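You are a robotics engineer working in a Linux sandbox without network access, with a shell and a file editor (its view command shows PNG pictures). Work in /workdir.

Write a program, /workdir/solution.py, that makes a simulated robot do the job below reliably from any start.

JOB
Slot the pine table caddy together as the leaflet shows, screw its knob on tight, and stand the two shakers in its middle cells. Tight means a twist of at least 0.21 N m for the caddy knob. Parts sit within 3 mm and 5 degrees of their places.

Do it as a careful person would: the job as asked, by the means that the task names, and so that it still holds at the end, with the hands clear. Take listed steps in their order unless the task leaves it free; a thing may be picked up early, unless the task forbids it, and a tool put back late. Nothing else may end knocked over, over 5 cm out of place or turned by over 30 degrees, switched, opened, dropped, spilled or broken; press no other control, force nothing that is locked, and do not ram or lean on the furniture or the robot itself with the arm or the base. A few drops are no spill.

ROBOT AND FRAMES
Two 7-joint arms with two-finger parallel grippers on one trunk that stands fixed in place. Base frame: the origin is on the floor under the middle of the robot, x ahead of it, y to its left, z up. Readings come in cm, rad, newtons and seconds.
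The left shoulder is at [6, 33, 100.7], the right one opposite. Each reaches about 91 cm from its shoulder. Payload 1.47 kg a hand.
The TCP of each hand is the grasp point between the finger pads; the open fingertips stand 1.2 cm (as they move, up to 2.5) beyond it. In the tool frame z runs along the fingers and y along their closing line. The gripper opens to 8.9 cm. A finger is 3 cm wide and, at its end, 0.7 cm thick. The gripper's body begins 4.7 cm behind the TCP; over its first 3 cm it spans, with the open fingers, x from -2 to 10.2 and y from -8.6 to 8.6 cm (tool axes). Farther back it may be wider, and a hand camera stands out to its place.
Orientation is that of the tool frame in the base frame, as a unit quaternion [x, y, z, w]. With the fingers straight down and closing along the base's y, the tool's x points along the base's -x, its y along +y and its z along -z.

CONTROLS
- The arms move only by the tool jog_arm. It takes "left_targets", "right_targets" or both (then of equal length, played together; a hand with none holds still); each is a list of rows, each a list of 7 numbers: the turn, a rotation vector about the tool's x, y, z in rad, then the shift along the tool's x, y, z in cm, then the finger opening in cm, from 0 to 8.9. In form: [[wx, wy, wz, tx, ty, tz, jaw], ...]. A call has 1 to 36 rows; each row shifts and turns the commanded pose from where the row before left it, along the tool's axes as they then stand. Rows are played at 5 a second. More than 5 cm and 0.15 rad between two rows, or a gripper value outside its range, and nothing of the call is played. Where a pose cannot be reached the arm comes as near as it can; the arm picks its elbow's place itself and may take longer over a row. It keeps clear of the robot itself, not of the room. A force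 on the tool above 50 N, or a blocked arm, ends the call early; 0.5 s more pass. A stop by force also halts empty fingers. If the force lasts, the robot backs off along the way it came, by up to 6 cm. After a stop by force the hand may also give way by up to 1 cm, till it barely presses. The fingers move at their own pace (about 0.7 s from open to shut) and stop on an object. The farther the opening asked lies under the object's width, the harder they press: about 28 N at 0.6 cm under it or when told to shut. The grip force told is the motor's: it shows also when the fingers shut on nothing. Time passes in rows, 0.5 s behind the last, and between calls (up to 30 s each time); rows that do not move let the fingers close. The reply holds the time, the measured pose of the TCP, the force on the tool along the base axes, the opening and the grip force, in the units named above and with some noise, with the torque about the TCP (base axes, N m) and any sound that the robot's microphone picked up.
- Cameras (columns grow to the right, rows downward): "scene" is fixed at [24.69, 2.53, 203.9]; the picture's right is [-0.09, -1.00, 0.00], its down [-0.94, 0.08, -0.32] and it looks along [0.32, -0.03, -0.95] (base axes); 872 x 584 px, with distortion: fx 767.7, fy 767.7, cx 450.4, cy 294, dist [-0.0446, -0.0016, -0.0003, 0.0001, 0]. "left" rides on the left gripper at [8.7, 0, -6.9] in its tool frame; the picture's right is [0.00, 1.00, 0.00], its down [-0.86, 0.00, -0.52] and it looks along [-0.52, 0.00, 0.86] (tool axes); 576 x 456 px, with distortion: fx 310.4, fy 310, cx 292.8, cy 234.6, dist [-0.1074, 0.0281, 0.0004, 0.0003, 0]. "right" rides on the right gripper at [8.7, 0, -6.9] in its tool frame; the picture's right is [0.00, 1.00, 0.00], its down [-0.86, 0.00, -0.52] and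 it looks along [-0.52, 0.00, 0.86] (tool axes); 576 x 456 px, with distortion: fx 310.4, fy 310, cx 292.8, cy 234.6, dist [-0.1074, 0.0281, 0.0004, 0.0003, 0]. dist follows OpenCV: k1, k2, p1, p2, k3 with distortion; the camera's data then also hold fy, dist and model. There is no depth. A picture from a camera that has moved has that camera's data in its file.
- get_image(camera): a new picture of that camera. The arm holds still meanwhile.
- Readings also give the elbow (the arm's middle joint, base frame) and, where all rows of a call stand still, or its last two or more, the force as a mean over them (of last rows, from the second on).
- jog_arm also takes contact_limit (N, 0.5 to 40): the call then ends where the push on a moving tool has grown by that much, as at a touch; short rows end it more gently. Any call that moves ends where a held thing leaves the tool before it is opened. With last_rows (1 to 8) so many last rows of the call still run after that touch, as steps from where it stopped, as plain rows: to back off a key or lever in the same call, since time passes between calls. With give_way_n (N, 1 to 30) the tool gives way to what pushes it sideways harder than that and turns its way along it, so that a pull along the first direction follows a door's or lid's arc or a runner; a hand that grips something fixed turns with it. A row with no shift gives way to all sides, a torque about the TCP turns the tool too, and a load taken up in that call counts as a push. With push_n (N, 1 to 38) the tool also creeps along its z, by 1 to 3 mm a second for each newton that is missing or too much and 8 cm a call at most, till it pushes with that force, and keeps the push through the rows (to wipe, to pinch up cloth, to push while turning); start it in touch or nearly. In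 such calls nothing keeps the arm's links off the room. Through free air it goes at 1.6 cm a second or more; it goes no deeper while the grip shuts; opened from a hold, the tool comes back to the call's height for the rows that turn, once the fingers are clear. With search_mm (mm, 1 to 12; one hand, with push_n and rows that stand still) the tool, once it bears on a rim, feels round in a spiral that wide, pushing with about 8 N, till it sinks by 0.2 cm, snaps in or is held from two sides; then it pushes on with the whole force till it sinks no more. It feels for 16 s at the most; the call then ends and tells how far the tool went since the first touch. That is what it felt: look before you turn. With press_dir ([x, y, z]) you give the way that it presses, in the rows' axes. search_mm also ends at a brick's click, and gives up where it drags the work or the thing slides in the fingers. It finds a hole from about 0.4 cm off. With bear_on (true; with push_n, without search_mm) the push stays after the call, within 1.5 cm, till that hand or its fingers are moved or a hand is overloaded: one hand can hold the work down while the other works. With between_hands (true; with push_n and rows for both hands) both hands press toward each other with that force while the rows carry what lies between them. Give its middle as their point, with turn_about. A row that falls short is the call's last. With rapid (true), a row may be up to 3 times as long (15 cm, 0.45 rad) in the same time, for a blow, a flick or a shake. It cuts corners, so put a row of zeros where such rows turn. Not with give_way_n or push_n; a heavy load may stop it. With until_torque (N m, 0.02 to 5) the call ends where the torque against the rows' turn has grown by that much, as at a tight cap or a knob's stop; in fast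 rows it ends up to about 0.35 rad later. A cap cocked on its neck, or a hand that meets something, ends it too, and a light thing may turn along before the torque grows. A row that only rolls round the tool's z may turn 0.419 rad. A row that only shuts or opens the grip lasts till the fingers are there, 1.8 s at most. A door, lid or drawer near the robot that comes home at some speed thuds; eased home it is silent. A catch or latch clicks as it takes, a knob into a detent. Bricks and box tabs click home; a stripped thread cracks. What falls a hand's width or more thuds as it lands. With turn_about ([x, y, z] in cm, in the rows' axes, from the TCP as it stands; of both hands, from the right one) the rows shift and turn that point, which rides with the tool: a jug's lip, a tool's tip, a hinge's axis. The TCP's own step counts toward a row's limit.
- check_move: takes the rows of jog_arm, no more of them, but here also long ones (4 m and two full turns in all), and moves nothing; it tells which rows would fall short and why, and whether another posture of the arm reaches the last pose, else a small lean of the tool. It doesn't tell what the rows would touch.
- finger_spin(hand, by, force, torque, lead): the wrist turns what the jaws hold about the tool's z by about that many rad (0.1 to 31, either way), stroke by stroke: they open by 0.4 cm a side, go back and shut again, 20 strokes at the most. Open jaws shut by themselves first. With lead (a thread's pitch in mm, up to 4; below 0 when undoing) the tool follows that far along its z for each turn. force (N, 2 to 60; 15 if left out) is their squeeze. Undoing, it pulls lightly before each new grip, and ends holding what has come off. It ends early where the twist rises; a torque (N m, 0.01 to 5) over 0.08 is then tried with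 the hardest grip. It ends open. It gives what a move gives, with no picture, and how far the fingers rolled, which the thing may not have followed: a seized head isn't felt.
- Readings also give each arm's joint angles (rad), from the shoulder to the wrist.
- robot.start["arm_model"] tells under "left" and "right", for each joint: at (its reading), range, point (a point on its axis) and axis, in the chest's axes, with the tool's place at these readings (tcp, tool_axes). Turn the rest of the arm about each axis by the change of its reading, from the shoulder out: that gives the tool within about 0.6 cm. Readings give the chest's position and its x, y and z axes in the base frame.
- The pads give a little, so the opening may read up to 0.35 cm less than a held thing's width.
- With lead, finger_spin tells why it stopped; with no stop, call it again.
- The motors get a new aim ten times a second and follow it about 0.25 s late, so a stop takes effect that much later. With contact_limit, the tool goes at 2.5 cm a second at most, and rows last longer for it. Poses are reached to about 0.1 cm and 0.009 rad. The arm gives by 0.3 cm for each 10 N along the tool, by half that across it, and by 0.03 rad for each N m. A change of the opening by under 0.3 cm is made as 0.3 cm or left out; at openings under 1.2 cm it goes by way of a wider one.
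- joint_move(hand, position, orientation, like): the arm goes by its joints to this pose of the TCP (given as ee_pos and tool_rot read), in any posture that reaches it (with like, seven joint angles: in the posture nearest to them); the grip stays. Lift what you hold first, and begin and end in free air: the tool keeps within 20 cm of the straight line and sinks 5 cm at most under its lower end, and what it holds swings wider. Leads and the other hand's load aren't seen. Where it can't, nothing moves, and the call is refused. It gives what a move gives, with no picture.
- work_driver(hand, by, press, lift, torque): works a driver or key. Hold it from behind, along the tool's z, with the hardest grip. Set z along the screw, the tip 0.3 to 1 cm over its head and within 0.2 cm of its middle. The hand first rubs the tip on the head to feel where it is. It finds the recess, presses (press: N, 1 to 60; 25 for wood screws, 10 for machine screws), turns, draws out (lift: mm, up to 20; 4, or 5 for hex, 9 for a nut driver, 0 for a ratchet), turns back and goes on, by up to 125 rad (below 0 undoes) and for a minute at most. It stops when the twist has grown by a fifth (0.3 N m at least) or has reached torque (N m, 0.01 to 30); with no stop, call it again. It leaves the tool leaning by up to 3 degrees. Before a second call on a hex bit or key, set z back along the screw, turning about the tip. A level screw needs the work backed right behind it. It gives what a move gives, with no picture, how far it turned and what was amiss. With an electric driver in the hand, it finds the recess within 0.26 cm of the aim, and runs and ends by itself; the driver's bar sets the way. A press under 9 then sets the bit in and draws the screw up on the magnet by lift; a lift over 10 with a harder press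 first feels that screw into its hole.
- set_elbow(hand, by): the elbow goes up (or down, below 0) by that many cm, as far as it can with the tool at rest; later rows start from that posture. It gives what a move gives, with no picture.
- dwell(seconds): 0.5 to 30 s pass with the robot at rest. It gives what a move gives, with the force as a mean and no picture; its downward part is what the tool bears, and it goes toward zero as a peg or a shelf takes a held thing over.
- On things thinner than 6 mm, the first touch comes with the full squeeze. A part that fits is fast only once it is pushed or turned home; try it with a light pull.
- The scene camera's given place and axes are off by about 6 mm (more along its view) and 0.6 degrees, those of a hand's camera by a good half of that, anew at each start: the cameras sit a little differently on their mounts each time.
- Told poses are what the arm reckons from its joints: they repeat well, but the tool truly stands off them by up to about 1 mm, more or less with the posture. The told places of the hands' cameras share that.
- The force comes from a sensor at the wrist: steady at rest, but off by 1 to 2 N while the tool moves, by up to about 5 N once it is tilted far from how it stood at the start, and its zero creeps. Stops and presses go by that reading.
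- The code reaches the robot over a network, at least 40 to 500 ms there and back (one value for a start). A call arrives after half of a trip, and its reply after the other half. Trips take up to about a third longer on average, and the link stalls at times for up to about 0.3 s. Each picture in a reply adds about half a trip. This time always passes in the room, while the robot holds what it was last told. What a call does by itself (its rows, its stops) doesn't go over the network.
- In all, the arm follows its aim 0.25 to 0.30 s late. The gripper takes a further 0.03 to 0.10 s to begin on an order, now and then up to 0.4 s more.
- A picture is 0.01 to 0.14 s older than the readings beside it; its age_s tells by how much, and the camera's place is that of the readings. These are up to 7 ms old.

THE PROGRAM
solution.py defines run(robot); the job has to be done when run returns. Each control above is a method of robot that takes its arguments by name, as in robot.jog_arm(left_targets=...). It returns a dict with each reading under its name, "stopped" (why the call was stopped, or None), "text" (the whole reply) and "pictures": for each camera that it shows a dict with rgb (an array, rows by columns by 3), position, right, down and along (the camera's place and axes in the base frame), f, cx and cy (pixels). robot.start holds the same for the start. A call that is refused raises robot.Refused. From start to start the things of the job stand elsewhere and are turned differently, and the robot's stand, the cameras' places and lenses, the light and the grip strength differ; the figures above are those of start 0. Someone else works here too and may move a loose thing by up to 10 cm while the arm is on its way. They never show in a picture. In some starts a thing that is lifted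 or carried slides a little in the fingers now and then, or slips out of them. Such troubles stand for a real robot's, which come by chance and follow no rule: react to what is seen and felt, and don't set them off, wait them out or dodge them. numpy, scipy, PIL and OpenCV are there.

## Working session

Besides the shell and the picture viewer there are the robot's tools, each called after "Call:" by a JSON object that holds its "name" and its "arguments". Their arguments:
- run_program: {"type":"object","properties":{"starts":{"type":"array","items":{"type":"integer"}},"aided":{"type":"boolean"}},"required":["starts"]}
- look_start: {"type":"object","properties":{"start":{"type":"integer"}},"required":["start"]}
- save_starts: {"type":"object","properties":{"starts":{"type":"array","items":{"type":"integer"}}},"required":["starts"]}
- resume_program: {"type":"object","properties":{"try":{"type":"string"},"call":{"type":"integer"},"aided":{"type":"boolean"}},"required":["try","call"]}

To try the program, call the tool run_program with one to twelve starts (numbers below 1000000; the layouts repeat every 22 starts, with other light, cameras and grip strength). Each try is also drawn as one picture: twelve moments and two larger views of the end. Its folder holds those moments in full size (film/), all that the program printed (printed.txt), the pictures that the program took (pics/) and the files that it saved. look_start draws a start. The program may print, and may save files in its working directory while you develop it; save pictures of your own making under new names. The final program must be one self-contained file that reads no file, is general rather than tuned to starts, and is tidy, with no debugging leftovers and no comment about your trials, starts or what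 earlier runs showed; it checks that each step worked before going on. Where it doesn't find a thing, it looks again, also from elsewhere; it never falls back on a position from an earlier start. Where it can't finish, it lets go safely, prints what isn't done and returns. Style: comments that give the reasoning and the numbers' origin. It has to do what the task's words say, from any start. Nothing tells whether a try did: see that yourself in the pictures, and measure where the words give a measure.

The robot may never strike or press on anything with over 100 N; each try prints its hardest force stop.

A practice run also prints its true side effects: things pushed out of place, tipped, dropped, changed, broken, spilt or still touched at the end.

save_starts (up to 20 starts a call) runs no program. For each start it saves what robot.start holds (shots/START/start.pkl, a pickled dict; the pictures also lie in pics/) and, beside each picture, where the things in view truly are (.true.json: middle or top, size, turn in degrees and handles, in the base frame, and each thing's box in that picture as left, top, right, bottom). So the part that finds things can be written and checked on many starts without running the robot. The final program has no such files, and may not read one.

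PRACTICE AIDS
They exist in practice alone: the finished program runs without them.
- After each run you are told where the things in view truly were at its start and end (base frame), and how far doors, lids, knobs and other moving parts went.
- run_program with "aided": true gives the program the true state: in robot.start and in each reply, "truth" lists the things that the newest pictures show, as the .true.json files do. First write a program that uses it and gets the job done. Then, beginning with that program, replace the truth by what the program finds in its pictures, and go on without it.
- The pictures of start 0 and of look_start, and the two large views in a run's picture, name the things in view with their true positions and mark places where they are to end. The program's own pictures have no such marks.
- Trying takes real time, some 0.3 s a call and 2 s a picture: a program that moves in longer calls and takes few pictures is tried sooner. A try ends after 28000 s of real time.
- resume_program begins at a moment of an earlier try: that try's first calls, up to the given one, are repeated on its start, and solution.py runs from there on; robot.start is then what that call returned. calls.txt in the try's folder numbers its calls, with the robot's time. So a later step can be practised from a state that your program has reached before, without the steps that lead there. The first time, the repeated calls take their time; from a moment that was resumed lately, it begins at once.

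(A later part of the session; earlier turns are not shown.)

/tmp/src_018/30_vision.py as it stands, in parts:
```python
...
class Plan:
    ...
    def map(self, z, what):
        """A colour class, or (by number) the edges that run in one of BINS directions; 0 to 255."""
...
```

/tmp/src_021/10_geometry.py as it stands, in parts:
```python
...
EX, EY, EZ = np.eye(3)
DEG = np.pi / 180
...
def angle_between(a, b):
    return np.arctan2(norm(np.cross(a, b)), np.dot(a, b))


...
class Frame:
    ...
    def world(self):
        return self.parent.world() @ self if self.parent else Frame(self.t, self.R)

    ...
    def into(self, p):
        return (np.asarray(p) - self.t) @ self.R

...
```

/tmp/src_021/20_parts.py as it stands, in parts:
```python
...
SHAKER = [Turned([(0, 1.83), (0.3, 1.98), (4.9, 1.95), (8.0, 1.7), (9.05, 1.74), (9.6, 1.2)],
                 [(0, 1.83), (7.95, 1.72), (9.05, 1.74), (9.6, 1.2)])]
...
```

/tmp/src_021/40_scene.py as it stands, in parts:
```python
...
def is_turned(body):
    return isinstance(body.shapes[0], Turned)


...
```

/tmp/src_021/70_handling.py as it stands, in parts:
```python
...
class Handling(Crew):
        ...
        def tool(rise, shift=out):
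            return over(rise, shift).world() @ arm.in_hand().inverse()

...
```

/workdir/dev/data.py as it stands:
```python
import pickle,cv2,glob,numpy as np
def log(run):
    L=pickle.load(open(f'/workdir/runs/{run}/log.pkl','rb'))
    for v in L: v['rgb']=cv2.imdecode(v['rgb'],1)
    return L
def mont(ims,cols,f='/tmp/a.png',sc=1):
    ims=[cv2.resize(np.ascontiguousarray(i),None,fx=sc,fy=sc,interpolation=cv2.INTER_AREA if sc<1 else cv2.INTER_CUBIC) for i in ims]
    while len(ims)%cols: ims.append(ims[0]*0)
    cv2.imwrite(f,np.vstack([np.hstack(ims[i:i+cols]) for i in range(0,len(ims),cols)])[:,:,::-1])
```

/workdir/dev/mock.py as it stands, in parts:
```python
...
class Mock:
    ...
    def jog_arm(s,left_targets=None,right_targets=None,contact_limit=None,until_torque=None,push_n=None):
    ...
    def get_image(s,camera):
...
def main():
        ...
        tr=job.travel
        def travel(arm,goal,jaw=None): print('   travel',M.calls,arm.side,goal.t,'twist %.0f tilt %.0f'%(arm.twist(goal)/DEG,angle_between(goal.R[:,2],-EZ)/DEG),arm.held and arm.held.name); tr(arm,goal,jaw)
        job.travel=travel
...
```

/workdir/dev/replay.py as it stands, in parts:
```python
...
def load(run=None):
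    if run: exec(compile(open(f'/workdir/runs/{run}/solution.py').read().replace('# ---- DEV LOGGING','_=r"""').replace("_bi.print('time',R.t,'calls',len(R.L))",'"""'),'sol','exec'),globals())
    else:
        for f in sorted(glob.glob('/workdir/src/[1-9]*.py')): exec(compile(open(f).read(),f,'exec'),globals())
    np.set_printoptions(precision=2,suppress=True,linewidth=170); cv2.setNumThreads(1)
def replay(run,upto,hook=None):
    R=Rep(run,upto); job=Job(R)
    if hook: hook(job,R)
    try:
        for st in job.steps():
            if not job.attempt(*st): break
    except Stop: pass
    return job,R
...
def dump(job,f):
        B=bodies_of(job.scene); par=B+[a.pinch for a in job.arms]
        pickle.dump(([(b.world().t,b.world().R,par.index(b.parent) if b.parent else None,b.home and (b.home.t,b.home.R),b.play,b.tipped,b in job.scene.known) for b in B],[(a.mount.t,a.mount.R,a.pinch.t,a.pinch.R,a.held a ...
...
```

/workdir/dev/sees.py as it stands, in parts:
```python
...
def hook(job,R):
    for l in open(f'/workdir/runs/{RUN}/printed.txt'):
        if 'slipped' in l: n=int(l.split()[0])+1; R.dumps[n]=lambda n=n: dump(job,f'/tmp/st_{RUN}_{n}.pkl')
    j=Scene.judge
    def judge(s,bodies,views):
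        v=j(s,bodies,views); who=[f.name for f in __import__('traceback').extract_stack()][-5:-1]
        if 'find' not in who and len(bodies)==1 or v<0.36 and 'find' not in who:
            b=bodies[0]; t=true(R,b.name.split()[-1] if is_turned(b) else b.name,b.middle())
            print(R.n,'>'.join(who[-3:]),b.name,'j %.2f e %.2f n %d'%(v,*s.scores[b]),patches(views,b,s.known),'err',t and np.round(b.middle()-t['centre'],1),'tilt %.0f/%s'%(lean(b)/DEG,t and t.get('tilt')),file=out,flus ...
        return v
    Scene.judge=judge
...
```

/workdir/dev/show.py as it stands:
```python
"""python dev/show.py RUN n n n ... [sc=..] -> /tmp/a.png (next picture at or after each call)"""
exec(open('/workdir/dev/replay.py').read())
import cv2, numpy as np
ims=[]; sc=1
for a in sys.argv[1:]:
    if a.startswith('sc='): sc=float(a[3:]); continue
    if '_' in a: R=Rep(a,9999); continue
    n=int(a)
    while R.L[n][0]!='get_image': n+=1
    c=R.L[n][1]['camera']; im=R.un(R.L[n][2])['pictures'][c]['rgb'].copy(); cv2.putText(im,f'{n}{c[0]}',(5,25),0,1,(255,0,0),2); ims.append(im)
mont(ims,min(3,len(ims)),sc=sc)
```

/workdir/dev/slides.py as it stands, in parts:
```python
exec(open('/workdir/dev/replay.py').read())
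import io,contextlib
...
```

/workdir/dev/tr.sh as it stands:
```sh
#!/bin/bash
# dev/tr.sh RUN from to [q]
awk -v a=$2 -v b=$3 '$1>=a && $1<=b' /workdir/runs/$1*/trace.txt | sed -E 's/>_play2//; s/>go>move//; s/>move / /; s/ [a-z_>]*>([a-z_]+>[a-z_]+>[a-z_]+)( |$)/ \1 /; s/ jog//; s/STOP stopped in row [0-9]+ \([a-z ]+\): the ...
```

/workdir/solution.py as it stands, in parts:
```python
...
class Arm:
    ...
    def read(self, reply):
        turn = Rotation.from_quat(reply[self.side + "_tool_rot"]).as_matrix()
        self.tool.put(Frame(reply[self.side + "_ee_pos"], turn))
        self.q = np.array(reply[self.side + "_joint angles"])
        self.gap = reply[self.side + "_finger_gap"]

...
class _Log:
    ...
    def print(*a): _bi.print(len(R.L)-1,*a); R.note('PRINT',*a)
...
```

View /tmp/a1.png

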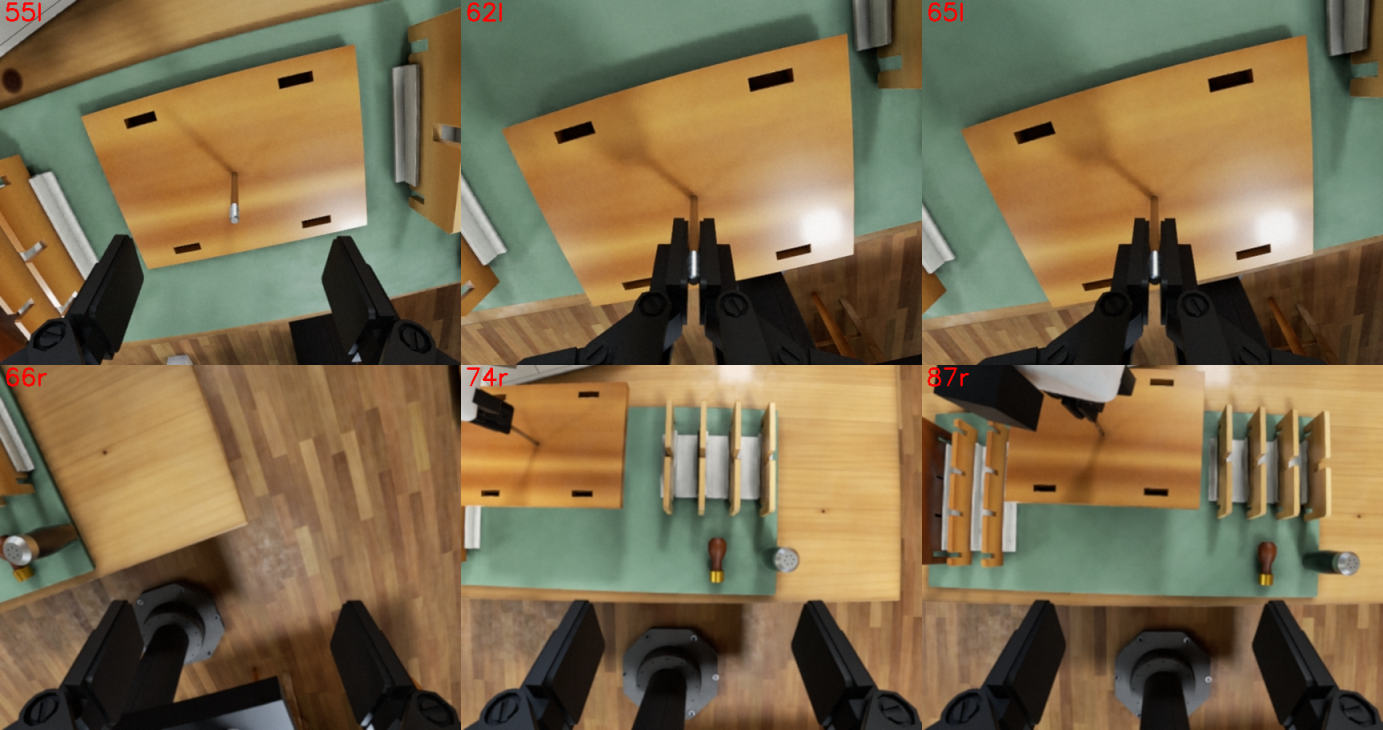

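View /tmp/a2.png

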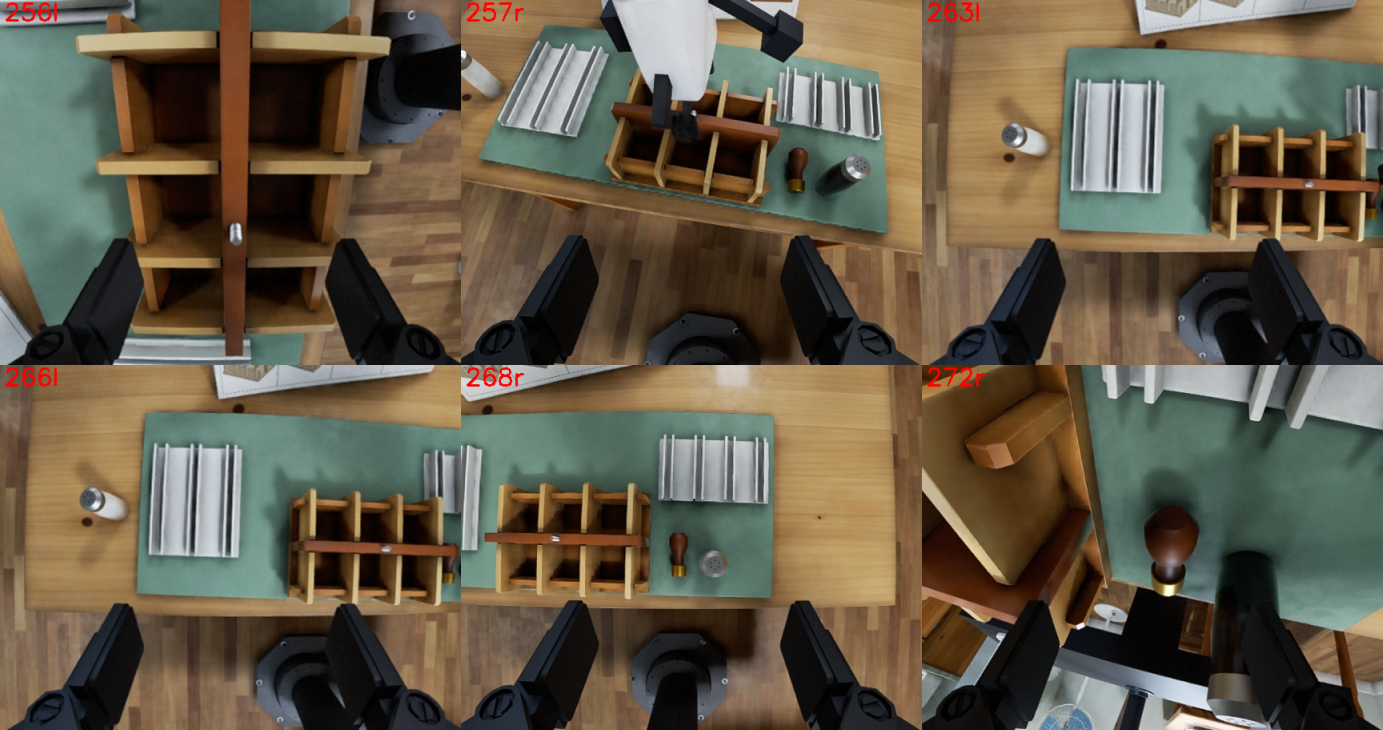

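```bash
cd /workdir; python dev/show.py 021_start97 259 261 263 281 sc=0.8; cp /tmp/a.png /tmp/a1.png; python dev/show.py 021_start90 467 469 471 474 480 486 sc=0.8; cp /tmp/a.png /tmp/a2.png; dev/tr.sh 021_start90 458 492; dev/tr.sh 021_start90 112 145
```

```text
458 t844 r fit_in>take>close_on  p 60.8 -14.1 89.9 g 5.7 
459 t848 r fit_in>take>close_on c6 p 60.7 -14.2 84.6 g 5.7 
460 t850 r take>close_on>set_jaw  p 60.8 -14.2 84.6 g 3.4 
461 t851 r bring>fit_in>take  p 60.8 -14.2 87.1 g 3.4 
462 t854 r bring>fit_in>travel  p 57.5 3.5 96.1 g 4.6 
463 t855 dwe r bring>fit_in>travel  p 57.6 3.4 96.1 g 4.6 
464 t857 r bring>fit_in>travel  p 57.6 3.4 96.1 g 0.0 
464 t857 PRINT stand shaker 2 in its cell: the shaker slipped out of the fingers
465 t860 r _attempt>regroup>let_go_of_all  p 57.6 3.4 101.6 g 1.4 
466 t861 r regroup>let_go_of_all>set_jaw  p 57.6 3.4 101.6 g 8.9 
467 t863 l take_stock>overview>travel  p 57.0 26.7 107.2 g 8.9 
468 t863 pic l take_stock>overview>look 
469 t866 r take_stock>overview>travel  p 56.4 -14.2 107.2 g 8.9 
470 t866 pic r take_stock>overview>look 
471 t869 r locate>overview>travel  p 46.6 3.6 97.2 g 8.9 
472 t869 pic r locate>overview>look 
473 t871 r locate>overview>travel  p 59.7 3.4 97.2 g 8.9 
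474 t871 pic r locate>overview>look 
475 t897 l locate>look_at>travel  p 61.7 36.4 89.5 g 8.9 
476 t897 pic l take_stock>locate>look 
477 t906 r take>withdraw>travel  p 50.0 -49.0 100.5 g 8.9 
478 t909 l set_down>take>travel  p 67.4 31.9 84.0 g 8.9 
479 t909 pic l take>look>look 
480 t911 l overview>travel>swing_over  p 67.4 31.9 100.3 g 8.9 
481 t914 joi l travel>swing_over>swing_to  p 56.9 26.7 107.2 g 8.9 
482 t915 l take_stock>overview>travel  p 56.9 26.7 107.2 g 8.9 
483 t915 pic l take_stock>overview>look 
484 t918 r take_stock>overview>travel  p 56.4 -14.2 107.2 g 8.9 
485 t918 pic r take_stock>overview>look 
486 t924 l locate>look_at>travel  p 67.1 27.5 88.0 g 8.9 
487 t924 pic l take_stock>locate>look 
487 t924 PRINT stand shaker 2 in its cell: there is no way to put the shaker aside
488 t930 l take_stock>overview>travel  p 56.8 26.8 107.3 g 8.9 
489 t930 pic l take_stock>overview>look 
490 t930 pic r take_stock>overview>look 
490 t930 PRINT stand shaker 2 in its cell: there is no way to put the shaker aside
491 t930 pic l take_stock>overview>look 
492 t930 pic r take_stock>overview>look 
492 t930 PRINT stand shaker 2 in its cell: there is no way to put the shaker aside
112 t220 l place_side_rail>place_board>fit_in  p 68.7 8.3 81.7 g 0.8 
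113 t221 l place_side_rail>place_board>fit_in  p 68.8 8.0 82.4 g 0.8 
114 t221 pic l sight_caddy>look>look 
115 t221 pic r sight_caddy>look>look 
116 t223 l place_board>fit_in>line_up  p 69.0 8.2 81.4 g 0.8 
117 t223 pic l sight_caddy>look>look 
118 t223 pic r sight_caddy>look>look 
119 t226 l place_board>fit_in>line_up  p 68.7 8.7 82.0 g 0.8 
120 t226 pic l sight_caddy>look>look 
121 t226 pic r sight_caddy>look>look 
122 t228 l place_board>fit_in>line_up  p 69.0 8.2 81.4 g 0.8 
123 t228 pic l sight_caddy>look>look 
124 t228 pic r sight_caddy>look>look 
125 t231 l place_board>fit_in>line_up  p 68.6 8.8 81.9 g 0.8 
126 t233 l fit_in>lower>feel c5 p 68.6 8.7 81.0 g 0.8 STOPF
127 t234 l fit_in>lower>feel c5 p 68.5 8.8 81.0 g 0.8 STOPF
128 t236 l fit_in>lower>feel c12 p 68.6 8.7 80.9 g 0.8 
129 t238 l place_side_rail>place_board>fit_in  p 68.6 8.7 81.7 g 0.8 
130 t239 l place_side_rail>place_board>fit_in  p 68.6 8.7 82.4 g 0.8 
130 t239 PRINT slot in side rail 1: the side rail stops 0.5 cm above its place
131 t239 pic l _attempt>regroup>look
132 t239 pic r _attempt>regroup>look
133 t245 l overview>withdraw>travel  p 69.7 27.5 91.7 g 0.8 
134 t252 r overview>travel>swing_over  p 57.0 0.1 101.8 g 8.9 
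135 t255 joi r travel>swing_over>swing_to  p 56.6 0.7 107.2 g 8.9 
136 t256 r take_stock>overview>travel  p 56.6 0.7 107.2 g 8.9 
137 t256 pic r take_stock>overview>look 
138 t258 r take_stock>overview>travel  p 56.3 -14.2 107.2 g 8.9 
139 t258 pic r take_stock>overview>look 
140 t264 l place_board>fit_in>travel  p 69.0 8.2 86.2 g 0.8 
141 t265 l place_board>fit_in>travel  p 69.2 8.1 85.2 g 0.8 
142 t268 joi r travel>swing_over>swing_to  p 57.1 0.2 95.0 g 8.9 
143 t269 r fit_in>post_watcher>travel  p 57.0 0.3 84.1 g 8.9 
144 t269 pic l sight_caddy>look>look 
145 t269 pic r sight_caddy>look>look 
```

View /tmp/a1.png

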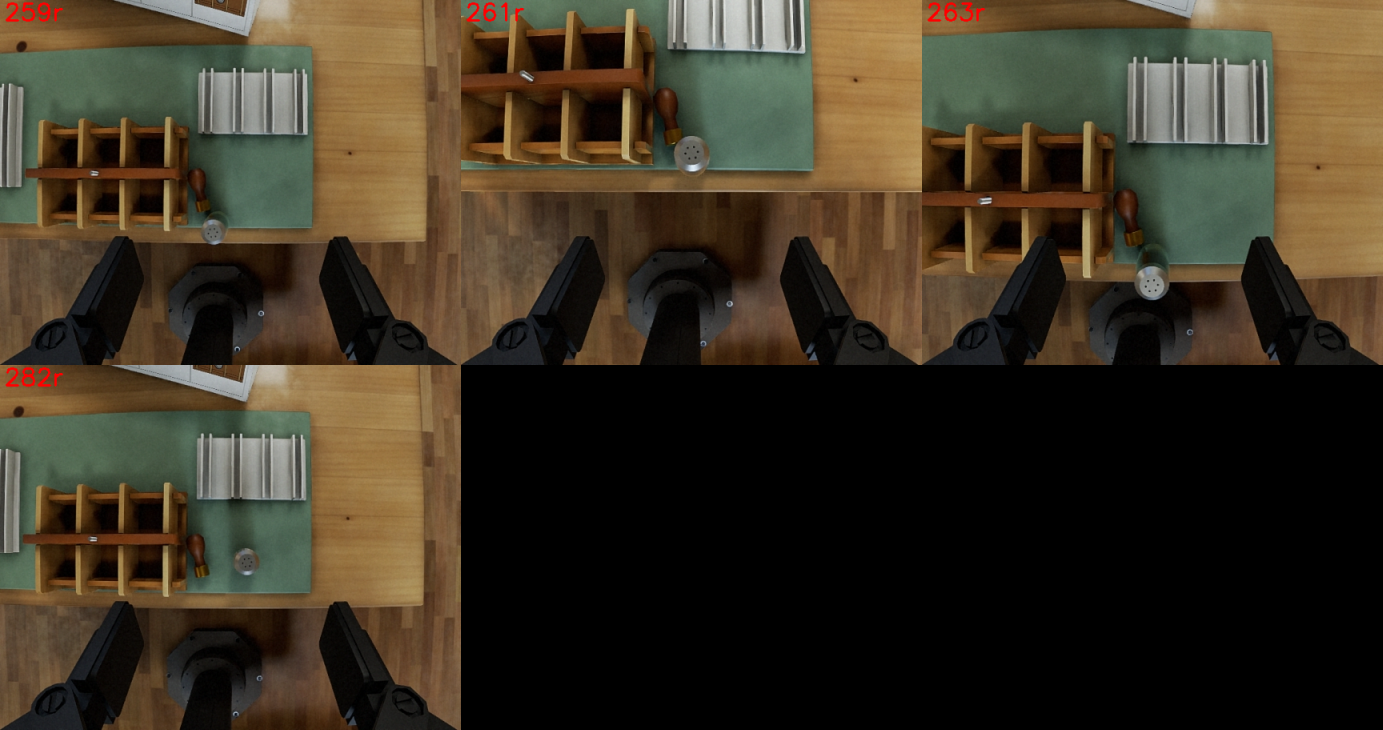

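View /tmp/a2.png

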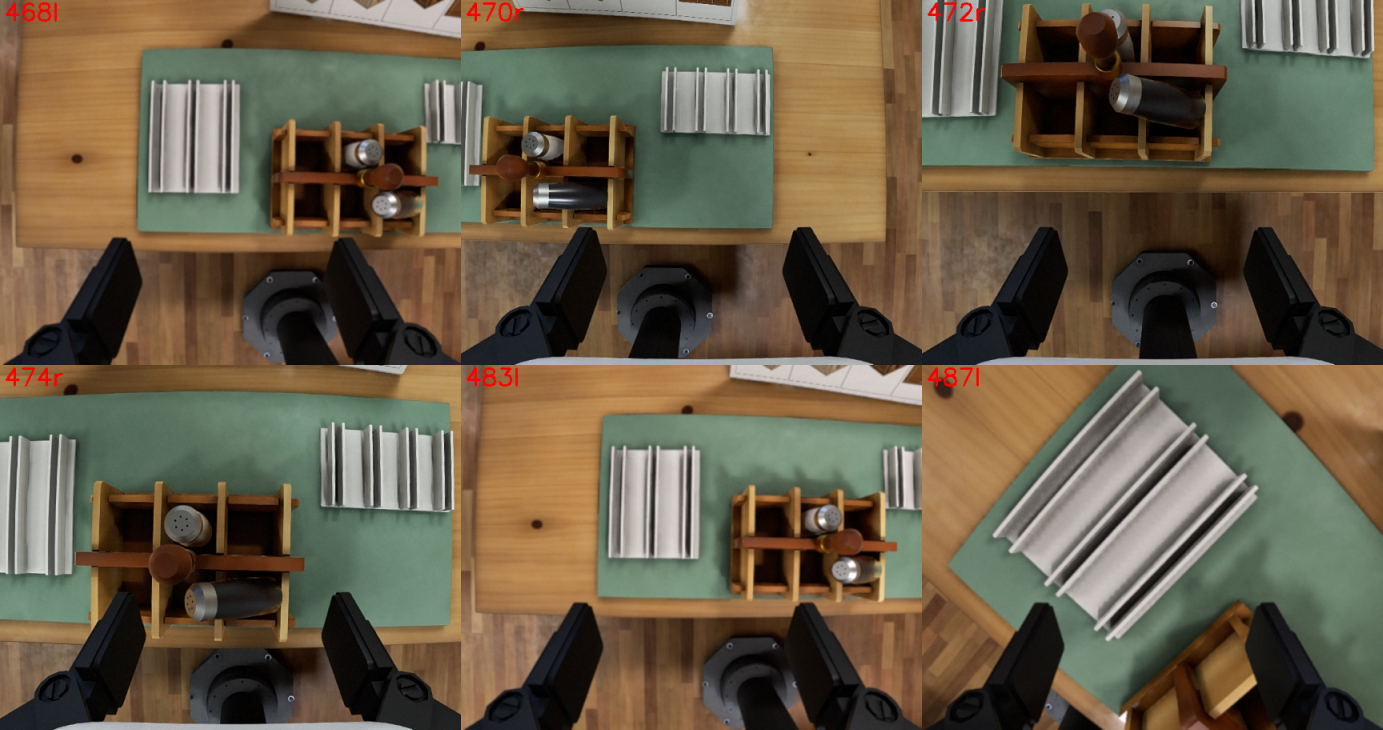

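```bash
cd /workdir; cat > dev/states.py <<'E'
"""python dev/states.py RUN n n n : cache states at several calls in one replay"""
exec(open('/workdir/dev/replay.py').read())
RUN=sys.argv[1]; ns=sorted(map(int,sys.argv[2:])); load(RUN)
def hook(job,R):
    for n in ns: R.dumps[n]=(lambda n=n: dump(job,f'/tmp/st_{RUN}_{n}.pkl'))
job,R=replay(RUN,ns[-1]+1,hook); print(RUN,'done',R.n)
E
head -30 runs/021_start90/solution.py >/dev/null; grep -n "DEV" runs/021_start90/solution.py
(timeout 550 python dev/states.py 021_start90 114 117 120 123 465 > /tmp/s90.txt 2>&1 &); timeout 550 python dev/states.py 021_start97 283 2>&1 | tail -3; cat /tmp/s90.txt; dev/tr.sh 021_start94 380 412;  dev/tr.sh 021_start101 398 420; dev/tr.sh 021_start101 440 454
```

```text
2935:# ---- DEV LOGGING
2973:# ---- DEV: injected drops
put the knob on the post: there is no way to put the knob aside
stop at 284 get_image
021_start97 done 283
380 t781 l bring>fit_in>travel  p 66.8 8.5 95.4 g 3.4 
381 t785 r fit_in>post_watcher>travel  p 58.6 -5.4 99.4 g 8.8 
382 t785 pic l sight_caddy>look>look 
383 t785 pic r sight_caddy>look>look 
384 t788 l bring>fit_in>line_up  p 65.5 8.4 93.8 g 3.4 
385 t788 pic l sight_caddy>look>look 
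386 t788 pic r sight_caddy>look>look 
387 t792 l bring>fit_in>line_up  p 65.5 8.5 93.8 g 3.4 
388 t792 pic l sight_caddy>look>look 
389 t792 pic r sight_caddy>look>look 
390 t795 l bring>fit_in>line_up  p 65.5 8.5 93.9 g 3.4 
391 t795 pic l sight_caddy>look>look 
392 t795 pic r sight_caddy>look>look 
393 t799 l bring>fit_in>line_up  p 65.5 8.4 93.7 g 3.4 
394 t803 l fit_in>lower>feel c5 p 65.5 8.4 88.4 g 3.4 STOPF
395 t805 l fit_in>lower>feel c5 p 65.6 8.5 86.9 g 3.4 
396 t806 l place_shaker>bring>fit_in  p 65.0 8.5 86.8 g 3.4 
397 t808 l fit_in>lower>feel c5 p 65.2 8.4 86.1 g 3.4 STOPF
398 t811 l bring>fit_in>release  p 65.2 8.4 91.4 g 4.6 
399 t812 l fit_in>release>set_jaw  p 65.2 8.4 91.4 g 8.8 
400 t812 pic l sight_caddy>look>look 
401 t812 pic r sight_caddy>look>look 
401 t812 PRINT stand shaker 1 in its cell: the shaker doesn't sit in its place
402 t816 l take_stock>overview>travel  p 55.9 28.0 107.3 g 8.8 
403 t816 pic l take_stock>overview>look 
404 t819 r take_stock>overview>travel  p 56.1 -13.1 107.4 g 8.8 
405 t819 pic r take_stock>overview>look 
406 t824 r is_in>look_at>travel  p 60.9 -0.3 91.0 g 8.8 
407 t824 pic r sight_caddy>look>look 
408 t824 pic l sight_caddy>look>look 
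409 t829 r take>withdraw>travel  p 49.9 -49.0 100.5 g 8.8 
410 t832 l fit_in>take>travel  p 65.2 8.4 91.2 g 8.8 
411 t832 pic l take>look>look 
412 t834 l fit_in>take>close_on  p 65.4 8.4 91.2 g 5.8 
398 t821 l fit_in>take>close_on c6 p 64.7 49.9 83.5 g 5.8 
399 t822 l take>close_on>set_jaw  p 64.6 49.9 83.5 g 3.4 
400 t824 l bring>fit_in>take  p 64.6 49.9 86.1 g 3.4 
401 t828 l bring>fit_in>travel  p 66.5 7.6 96.0 g 3.4 
402 t830 l bring>fit_in>travel  p 66.6 7.6 95.5 g 3.4 
403 t833 r fit_in>post_watcher>travel  p 58.0 -6.2 99.5 g 8.8 
404 t833 pic l sight_caddy>look>look 
405 t833 pic r sight_caddy>look>look 
406 t836 l bring>fit_in>line_up  p 65.1 7.7 93.8 g 3.4 
407 t836 pic l sight_caddy>look>look 
408 t836 pic r sight_caddy>look>look 
409 t839 l bring>fit_in>line_up  p 65.3 7.7 93.9 g 3.4 
410 t840 l bring>fit_in>line_up  p 65.2 7.7 93.8 g 3.4 
411 t844 l fit_in>lower>feel c5 p 65.1 7.7 86.8 g 3.4 
412 t846 l place_shaker>bring>fit_in  p 64.8 7.7 86.9 g 3.4 
413 t848 l fit_in>lower>feel c5 p 64.8 7.6 86.1 g 3.4 STOPF
414 t850 l bring>fit_in>release  p 64.8 7.6 91.2 g 5.7 
415 t851 l fit_in>release>set_jaw  p 64.8 7.6 91.2 g 8.8 
416 t851 pic l sight_caddy>look>look 
417 t851 pic r sight_caddy>look>look 
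417 t851 PRINT stand shaker 1 in its cell: the shaker doesn't sit in its place
418 t855 l take_stock>overview>travel  p 55.8 28.5 107.3 g 8.8 
419 t855 pic l take_stock>overview>look 
420 t858 r take_stock>overview>travel  p 55.0 -12.5 107.3 g 8.8 
440 t895 l bring>fit_in>line_up  p 65.2 7.7 93.8 g 3.4 
441 t895 pic l sight_caddy>look>look 
442 t895 pic r sight_caddy>look>look 
443 t898 l bring>fit_in>line_up  p 65.2 7.7 93.8 g 3.4 
444 t898 pic l sight_caddy>look>look 
445 t898 pic r sight_caddy>look>look 
446 t900 l bring>fit_in>line_up  p 65.2 7.7 93.9 g 3.4 
447 t905 l fit_in>lower>feel c5 p 65.1 7.7 86.7 g 3.4 
448 t906 l place_shaker>bring>fit_in  p 64.7 7.8 86.9 g 3.4 
449 t908 l fit_in>lower>feel c5 p 64.8 7.7 86.1 g 3.4 
450 t911 l bring>fit_in>release  p 64.7 7.7 91.0 g 5.7 
451 t912 l fit_in>release>set_jaw  p 64.7 7.7 91.0 g 8.8 
452 t912 pic l sight_caddy>look>look 
453 t912 pic r sight_caddy>look>look 
453 t912 PRINT stand shaker 1 in its cell: the shaker doesn't sit in its place
454 t917 r make_way>withdraw>travel  p 50.1 -49.0 100.7 g 8.8 
```

```bash
cd /workdir; cat /tmp/s90.txt; cat > dev/offs.py <<'E'
"""python dev/offs.py RUN [n n..] : replay; print the shaker/knob offsets and in-hand poses; cache states"""
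exec(open('/workdir/dev/replay.py').read())
RUN=sys.argv[1]; ns=sorted(map(int,sys.argv[2:])); load(RUN)
def hook(job,R):
    for n in ns: R.dumps[n]=(lambda n=n: dump(job,f'/tmp/st_{RUN}_{n}.pkl'))
    off=job.offset; sh=job.sight_held
    def offset(b,seat,views):
        o=off(b,seat,views)
        if is_turned(b): print(R.n,'offset',b.name,np.array(o)/[1,1,DEG],'d',b.t-seat.t,'axis',b.R[:,2]/DEG,'e %.2f'%job.scene.scores[b][0],flush=True)
        return o
    def sight(arm,views):
        s=sh(arm,views); b=arm.held
        if b.shapes is SHAKER: print(R.n,'  held %.2f'%s,'foot',job.scene.floor.into(b.world().t),'axis',job.scene.floor.R.T@b.world().R[:,2]/DEG,'tcp',job.scene.floor.into(arm.tool.t),'tilt %.0f'%(angle_between(arm.tool.R[:,2],-EZ)/DEG),'y',job.scene.floor.R.T@arm.tool.R[:,1],flush=True)
        return s
    job.offset=offset; job.sight_held=sight
job,R=replay(RUN,9999,hook); print(RUN,'done',R.n)
E
(timeout 570 python dev/offs.py 021_start94 400 > /tmp/o94.txt 2>&1 &); timeout 570 python dev/offs.py 021_start101 416 452 2>&1 | tail -40; cat /tmp/o94.txt;  cat /tmp/s90.txt
```

```text
INJECT [7]
32   held 0.76 foot [40.43  9.43  0.72] axis [ 0.47  0.34 57.29] tcp [40.51  9.55 10.69] tilt 0 y [-0.98 -0.2   0.  ]
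lay the caddy floor ready: the left hand didn't arrive: it fell short
lay the caddy floor ready: the left hand didn't arrive: it fell short
lay the caddy floor ready: the left hand didn't arrive: it fell short
lay the caddy floor ready: the left hand didn't arrive: it fell short
slot in side rail 2: the side rail slipped out of the fingers
slot in cross board 4: the cross board slipped out of the fingers
320 offset knob [0.04 0.12 0.52] d [-0.03  0.04  0.12] axis [-0.13 -0.5  57.29] e 0.59
389 offset knob [ 0.02 -0.03  0.27] d [ 0.03 -0.01 -0.03] axis [-0.26  0.09 57.3 ] e 0.53
405   held 0.71 foot [ 0.01 -5.35 10.8 ] axis [-0.37  0.3  57.29] tcp [-0.03 -5.41 20.73] tilt 0 y [-1.    0.09 -0.  ]
408   held 0.70 foot [-0.03 -3.91  9.06] axis [ 0.01  0.19 57.3 ] tcp [-0.03 -4.01 19.03] tilt 1 y [-1.    0.03  0.01]
417 offset shaker [0.79 0.02 3.54] d [-0.91  0.54  0.03] axis [ 3.47 -0.72 57.19] e 0.25
stand shaker 1 in its cell: the shaker doesn't sit in its place
424 offset shaker [ 0.95 -0.02  0.47] d [ 0.91  0.05 -0.02] axis [ 0.47  0.06 57.29] e 0.81
436   held 0.70 foot [ 0.06 -5.23 10.73] axis [-0.03 -0.18 57.3 ] tcp [ 0.1  -5.31 20.66] tilt 0 y [-0.99 -0.1   0.  ]
439   held 0.68 foot [-0.06 -4.03  9.16] axis [ 0.16  0.37 57.29] tcp [ 0.   -3.99 19.09] tilt 0 y [-1.    0.04  0.  ]
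442   held 0.72 foot [-0.   -4.03  9.1 ] axis [ 0.16  0.11 57.3 ] tcp [ 0.06 -4.05 18.98] tilt 0 y [-0.98  0.2   0.  ]
445   held 0.72 foot [-0.01 -4.03  9.04] axis [-0.1   0.11 57.3 ] tcp [-0.02 -4.08 18.97] tilt 0 y [-0.95  0.32 -0.  ]
453 offset shaker [0.99 0.1  4.57] d [1.26 0.13 0.12] axis [-3.36 -3.09 57.11] e 0.33
stand shaker 1 in its cell: the shaker doesn't sit in its place
470   held 0.65 foot [ 0.22 -5.36 10.64] axis [-1.04  0.65 57.28] tcp [ 0.13 -5.38 20.7 ] tilt 1 y [-0.93 -0.36 -0.  ]
473   held 0.64 foot [ 0.04 -4.07  9.13] axis [-0.3   0.47 57.29] tcp [ 0.08 -4.09 19.17] tilt 1 y [-0.93 -0.36  0.01]
476   held 0.60 foot [-0.02 -4.1   9.09] axis [ 0.4   0.22 57.29] tcp [ 0.15 -4.17 19.14] tilt 1 y [-0.98 -0.2   0.02]
479   held 0.66 foot [-0.04 -3.99  9.07] axis [ 0.03  0.01 57.3 ] tcp [ 0.03 -4.16 19.14] tilt 0 y [-1.   -0.06  0.01]
487 offset shaker [ 0.02 -0.01  0.07] d [ 0.01  0.02 -0.01] axis [-0.05 -0.05 57.3 ] e 0.77
502   held 0.57 foot [-0.09  5.39 10.95] axis [-0.29 -0.54 57.29] tcp [-0.08  5.62 20.68] tilt 8 y [-1.   -0.02  0.  ]
505   held 0.59 foot [-0.02  4.02  9.15] axis [ 0.04 -0.15 57.3 ] tcp [ 0.01  4.38 18.75] tilt 9 y [-1.   -0.08  0.01]
512 offset shaker [ 0.11 -0.03  0.45] d [-0.12  0.05 -0.03] axis [ 0.18 -0.41 57.29] e 0.72
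021_start101 done 512
INJECT [2, 9]
slot in side rail 1: the side rail slipped out of the fingers
put the knob on the post: the knob slipped out of the fingers
264   held 0.73 foot [40.95 -9.5   0.75] axis [-0.12  0.11 57.3 ] tcp [40.66 -9.3  10.62] tilt 16 y [-0.73 -0.69 -0.  ]
301 offset knob [0.11 0.07 0.98] d [0.16 0.05 0.07] axis [-0.98 -0.03 57.29] e 0.60
367 offset knob [ 0.03 -0.03  0.6 ] d [ 0.06  0.01 -0.03] axis [-0.53 -0.28 57.29] e 0.62
383   held 0.72 foot [ 0.   -5.36 10.72] axis [ 0.47  0.15 57.29] tcp [ 0.03 -5.23 20.63] tilt 8 y [-1. -0. -0.]
386   held 0.68 foot [-0.13 -3.97  9.07] axis [ 0.55  0.28 57.29] tcp [-0.08 -3.86 19.06] tilt 8 y [-0.99  0.13 -0.  ]
389   held 0.69 foot [ 0.04 -4.02  9.05] axis [-0.03  0.27 57.3 ] tcp [ 0.04 -3.91 18.97] tilt 8 y [-0.96  0.28 -0.01]
392   held 0.69 foot [ 0.03 -4.03  9.18] axis [-0.18  0.21 57.3 ] tcp [ 0.01 -3.91 19.12] tilt 8 y [-0.9   0.43 -0.02]
401 offset shaker [0.29 0.02 1.84] d [0.06 0.43 0.02] axis [-0.21 -1.82 57.27] e 0.39
stand shaker 1 in its cell: the shaker doesn't sit in its place
408 offset shaker [ 0.64 -0.    0.2 ] d [-0.3  -0.57 -0.  ] axis [ 0.18  0.08 57.3 ] e 0.84
420   held 0.69 foot [-0.08 -5.32 10.69] axis [ 0.52  0.35 57.29] tcp [-0.04 -5.48 20.92] tilt 0 y [-1.   0.1 -0. ]
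423   held 0.75 foot [-0.01 -4.01  9.09] axis [-0.06  0.14 57.3 ] tcp [-0.07 -4.24 19.29] tilt 1 y [-0.99  0.11 -0.01]
426   held 0.76 foot [ 0.03 -3.97  9.03] axis [-0.18  0.08 57.3 ] tcp [-0.01 -4.24 19.27] tilt 1 y [-1.   -0.07 -0.01]
429   held 0.71 foot [ 0.04 -3.88  9.1 ] axis [-0.11  0.03 57.3 ] tcp [-0.01 -4.15 19.35] tilt 1 y [-0.99 -0.13 -0.01]
437 offset shaker [0.1  0.   0.11] d [-0.1   0.01  0.  ] axis [-0.02 -0.11 57.3 ] e 0.84
451   held 0.60 foot [-0.19  5.54 10.72] axis [ 0.79  0.21 57.29] tcp [-0.09  5.62 20.58] tilt 8 y [-1. -0.  0.]
454   held 0.66 foot [-0.03  4.05  9.08] axis [ 0.11 -0.04 57.3 ] tcp [-0.03  4.16 18.87] tilt 9 y [-1.    0.03 -0.01]
457   held 0.63 foot [0.05 3.97 9.11] axis [-0.33 -0.12 57.29] tcp [-0.05  4.05 18.91] tilt 9 y [-1.   -0.03 -0.02]
460   held 0.64 foot [-0.02  4.05  9.06] axis [ 0.   -0.06 57.3 ] tcp [-0.05  4.14 18.87] tilt 9 y [-1.   -0.08 -0.01]
468 offset shaker [ 0.11 -0.06  0.35] d [-0.11  0.04 -0.06] axis [ 0.01 -0.35 57.29] e 0.81
021_start94 done 468
INJECT [7, 12]
slot in side rail 1: the side rail stops 0.5 cm above its place
slot in cross board 4: the cross board slipped out of the fingers
stand shaker 2 in its cell: the shaker slipped out of the fingers
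stop at 466 jog_arm
021_start90 done 465
```

```bash
cd /workdir; grep -l "doesn't sit" runs/01[6-9]*/printed.txt runs/02*/printed.txt; awk '$1>=410 && $1<=415 || $1>=446 && $1<=451 || $1>=480 && $1<=485' runs/021_start101/trace.txt | sed -E 's/ [a-z_>0-9]*>([a-z_]+>[a-z_]+>[a-z_]+>_play2)/ \1/; s/ q .*//' | cut -c1-170; python dev/show.py 021_start101 407 408 416 417 452 453 sc=0.8
```

```text
runs/018_start45/printed.txt
runs/019_start67/printed.txt
runs/020_start79/printed.txt
runs/020_start86/printed.txt
runs/021_start101/printed.txt
runs/021_start94/printed.txt
runs/021_start98/printed.txt
410 t840 jog l line_up>go>move>_play2  p 65.25 7.73 93.87 g 3.43 F -0.40 -0.70 -1.10 Tz 0.02
411 t844 jog l lower>feel>move>_play2 {'contact_limit': 5} p 65.18 7.73 86.89 g 3.43 F -0.20 -0.40 -1.10 Tz 0.01
412 t846 jog l fit_in>go>move>_play2  p 64.89 7.72 86.97 g 3.43 F -0.60 -0.50 -1.10 Tz 0.02
413 t848 jog l lower>feel>move>_play2 {'contact_limit': 5} p 64.81 7.67 86.19 g 3.43 F -0.70 -0.30 0.00 Tz 0.03
414 t850 jog l fit_in>release>move>_play2  p 64.81 7.68 91.29 g 5.75 F -0.30 -0.20 -0.10 Tz 0.01
415 t851 jog l fit_in>release>set_jaw>_play2  p 64.81 7.69 91.28 g 8.88 F -0.20 -0.50 -0.30 Tz 0.02
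446 t900 jog l line_up>go>move>_play2  p 65.23 7.70 93.98 g 3.43 F -0.40 0.00 -1.50 Tz 0.01
447 t905 jog l lower>feel>move>_play2 {'contact_limit': 5} p 65.17 7.73 86.79 g 3.43 F -0.30 -0.60 -1.20 Tz 0.01
448 t906 jog l fit_in>go>move>_play2  p 64.76 7.82 86.93 g 3.43 F -0.10 -0.50 -1.10 Tz 0.03
449 t908 jog l lower>feel>move>_play2 {'contact_limit': 5} p 64.80 7.79 86.17 g 3.43 F -1.30 0.50 3.20 Tz 0.0
450 t911 jog l fit_in>release>move>_play2  p 64.75 7.73 91.08 g 5.75 F -0.40 -0.10 -0.40 Tz 0.01
451 t912 jog l fit_in>release>set_jaw>_play2  p 64.76 7.73 91.07 g 8.88 F -0.40 -0.40 -0.40 Tz 0.01
480 t960 jog l line_up>go>move>_play2  p 65.37 7.84 94.00 g 3.48 F -0.20 -0.50 -1.50 Tz 0.02
481 t965 jog l lower>feel>move>_play2 {'contact_limit': 5} p 65.41 7.77 87.04 g 3.48 F -0.20 -0.40 -1.10 Tz 0.01
482 t966 jog l fit_in>go>move>_play2  p 64.87 7.78 87.08 g 3.48 F -0.40 -0.30 -0.90 Tz 0.02
483 t968 jog l lower>feel>move>_play2 {'contact_limit': 5} p 64.88 7.77 86.28 g 3.48 F -1.80 0.40 2.80 Tz 0.03
484 t971 jog l fit_in>release>move>_play2  p 64.90 7.77 91.03 g 5.91 F -0.60 -0.40 -0.40 Tz 0.01
485 t972 jog l fit_in>release>set_jaw>_play2  p 64.90 7.76 91.02 g 8.88 F -0.60 -0.40 -0.50 Tz 0.01
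```

View /tmp/a.png

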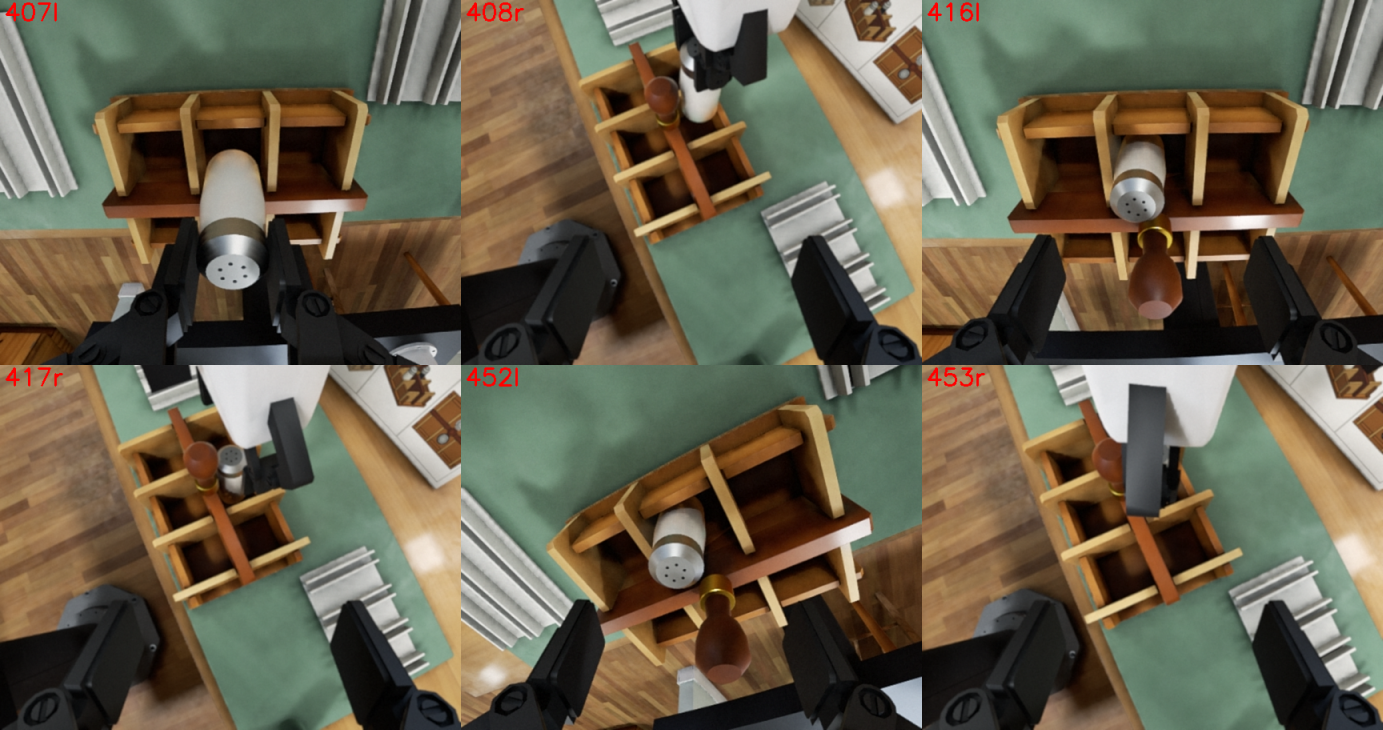

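```bash
cd /workdir; sed -n 410,418p runs/021_start101/calls.txt | cut -c1-200; cat > solution.py <<'E'
import numpy as np
def run(robot):
    def see(tag):
        r=robot.get_image(camera="left"); ts=r.get("truth") or []
        ts=ts if isinstance(ts,list) else sum([v if isinstance(v,list) else v.get('things',[]) for v in ts.values()],[])
        print(tag,r.get("time"),[(t["name"][:6],t["centre"],t.get("tilt")) for t in ts if "salt" in t["name"] or "floor" in t["name"]])
    def jog(rows,tag):
        r=robot.jog_arm(left_targets=rows); print(tag,r["time"],r["left_ee_pos"],r["left_finger_gap"],r["left_wrist_force"]); see(tag)
    print(robot.start["left_ee_pos"],robot.start["left_finger_gap"]); see("start")
    jog([[0,0,0,0,0,0,5.8]],"open")
    jog([[0,0,0,0,0,0,5.8]]*3,"wait")
    jog([[0,0,0,0,0,-1.25,5.8]]*4+[[0,0,0,0,0,0,5.8]],"rise")
    jog([[0,0,0,0,0,0,8.9]]*2,"open")
    jog([[0,0,0,0,0,0,8.9]]*8,"wait")
E
```

```text
410 839.7 s jog_arm
411 844.5 s jog_arm
412 845.7 s jog_arm
413 847.5 s jog_arm
414 850.0 s jog_arm
415 851.2 s jog_arm
416 851.4 s get_image
417 851.6 s get_image
418 855.0 s jog_arm
```

Call:
{"name": "resume_program", "arguments": {"try": "021_start101", "call": 413, "aided": true}}

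```text
start 101: the program ran to its end; ended at 856 s after 11 calls; force stops 0; side effects: none; picture: runs/022_start101/film.png
truly, at the start (base frame, cm): caddy floor middle [73.4, 9.3, 79.7], turned -91.0 degrees; side rail middle [68.9, 35.4, 78.0], turned -1.0 degrees; side rail middle [68.8, 29.4, 78.0], turned -1.0 degrees; cross board middle [73.5, -8.1, 78.2], turned -1.0 degrees; cross board middle [73.4, -13.3, 78.2], turned -1.0 degrees; cross board middle [73.3, -18.5, 78.2], turned -1.0 degrees; cross board middle [73.2, -23.7, 78.2], turned -1.0 degrees; middle rail middle [69.1, 41.4, 78.8], turned -1.0 degrees; salt shaker middle [58.0, 5.4, 79.5], turned 166.0 degrees; pepper shaker middle [57.7, -24.9, 79.5], turned 37.0 degrees; caddy knob middle [54.9, -3.8, 76.1], turned 107.0 degrees; short board rack middle [73.4, -15.9, 75.7], turned -91.0 degrees
truly, at the end (base frame, cm): caddy floor middle [61.2, 7.9, 79.7], turned -91.0 degrees; side rail middle [54.4, 8.1, 77.9], turned -91.0 degrees; side rail middle [68.0, 7.8, 77.9], turned -91.0 degrees; cross board middle [61.4, 18.1, 79.1], turned -1.0 degrees; cross board middle [61.2, 11.3, 79.1], turned -1.0 degrees; cross board middle [61.1, 4.5, 79.1], turned -1.0 degrees; cross board middle [60.9, -2.3, 79.1], turned -1.0 degrees; middle rail middle [61.2, 7.9, 79.7], turned -91.0 degrees; salt shaker middle [64.7, 8.9, 80.9], turned -174.0 degrees; pepper shaker middle [57.7, -24.9, 79.5], turned 37.0 degrees; caddy knob middle [61.2, 7.9, 86.9], turned -93.0 degrees; green cutting board middle [68.4, 9.4, 74.1], turned -91.0 degrees; short board rack middle [73.4, -16.0, 75.7], turned -91.0 degrees; long board rack middle [68.9, 35.3, 75.7], turned -91.0 degrees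; leaflet middle [101.2, 19.0, 86.8], turned -78.0 degrees
[64.8, 7.65, 86.18] 3.43
start None [('caddy ', [61.2, 7.9, 79.7], 0), ('salt s', [64.7, 7.7, 80.9], 0)]
open 848.8 [64.8, 7.66, 86.19] 5.75 [-0.5, -0.3, 0.0]
open None [('caddy ', [61.2, 7.9, 79.7], 0), ('salt s', [64.7, 8.9, 80.9], 0)]
wait 850.2 [64.8, 7.66, 86.19] 5.75 [-0.5, -0.2, 0.4]
wait None [('caddy ', [61.2, 7.9, 79.7], 0), ('salt s', [64.7, 8.9, 80.9], 0)]
rise 852.1 [64.81, 7.69, 91.16] 5.75 [-0.3, -0.5, 0.0]
rise None [('caddy ', [61.2, 7.9, 79.7], 0), ('salt s', [64.7, 8.9, 80.9], 0)]
open 853.8 [64.81, 7.69, 91.15] 8.88 [-0.4, -0.6, -0.1]
open None [('caddy ', [61.2, 7.9, 79.7], 0), ('salt s', [64.7, 8.9, 80.9], 0)]
wait 856.2 [64.81, 7.69, 91.15] 8.88 [-0.6, -0.4, 0.1]
wait None [('caddy ', [61.2, 7.9, 79.7], 0), ('salt s', [64.7, 8.9, 80.9], 0)]
```

```bash
cd /workdir; cat > /tmp/head.py <<'E'
import numpy as np
def run(robot):
    def see(tag):
        r=robot.get_image(camera="left"); ts=r.get("truth") or []
        ts=ts if isinstance(ts,list) else sum([v if isinstance(v,list) else v.get('things',[]) for v in ts.values()],[])
        print('   ',[(t["centre"],t.get("tilt"),t.get("yaw")) for t in ts if "salt" in t["name"]])
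    def jog(rows,tag):
        r=robot.jog_arm(left_targets=rows); print(tag,r["time"],r["left_ee_pos"],r["left_finger_gap"],r["left_gripper_force"],r["left_wrist_force"],r["left_torque"],end=''); see(tag)
    print(robot.start["left_ee_pos"],robot.start["left_finger_gap"],robot.start["left_gripper_force"]); see("start")
E
cp /tmp/head.py solution.py; cat >> solution.py <<'E'
    for g in (3.0,3.35,3.7,4.05,4.4,5.0,5.8):
        jog([[0,0,0,0,0,0,g]],"open %.2f"%g)
E
```

```text
(no output)
```

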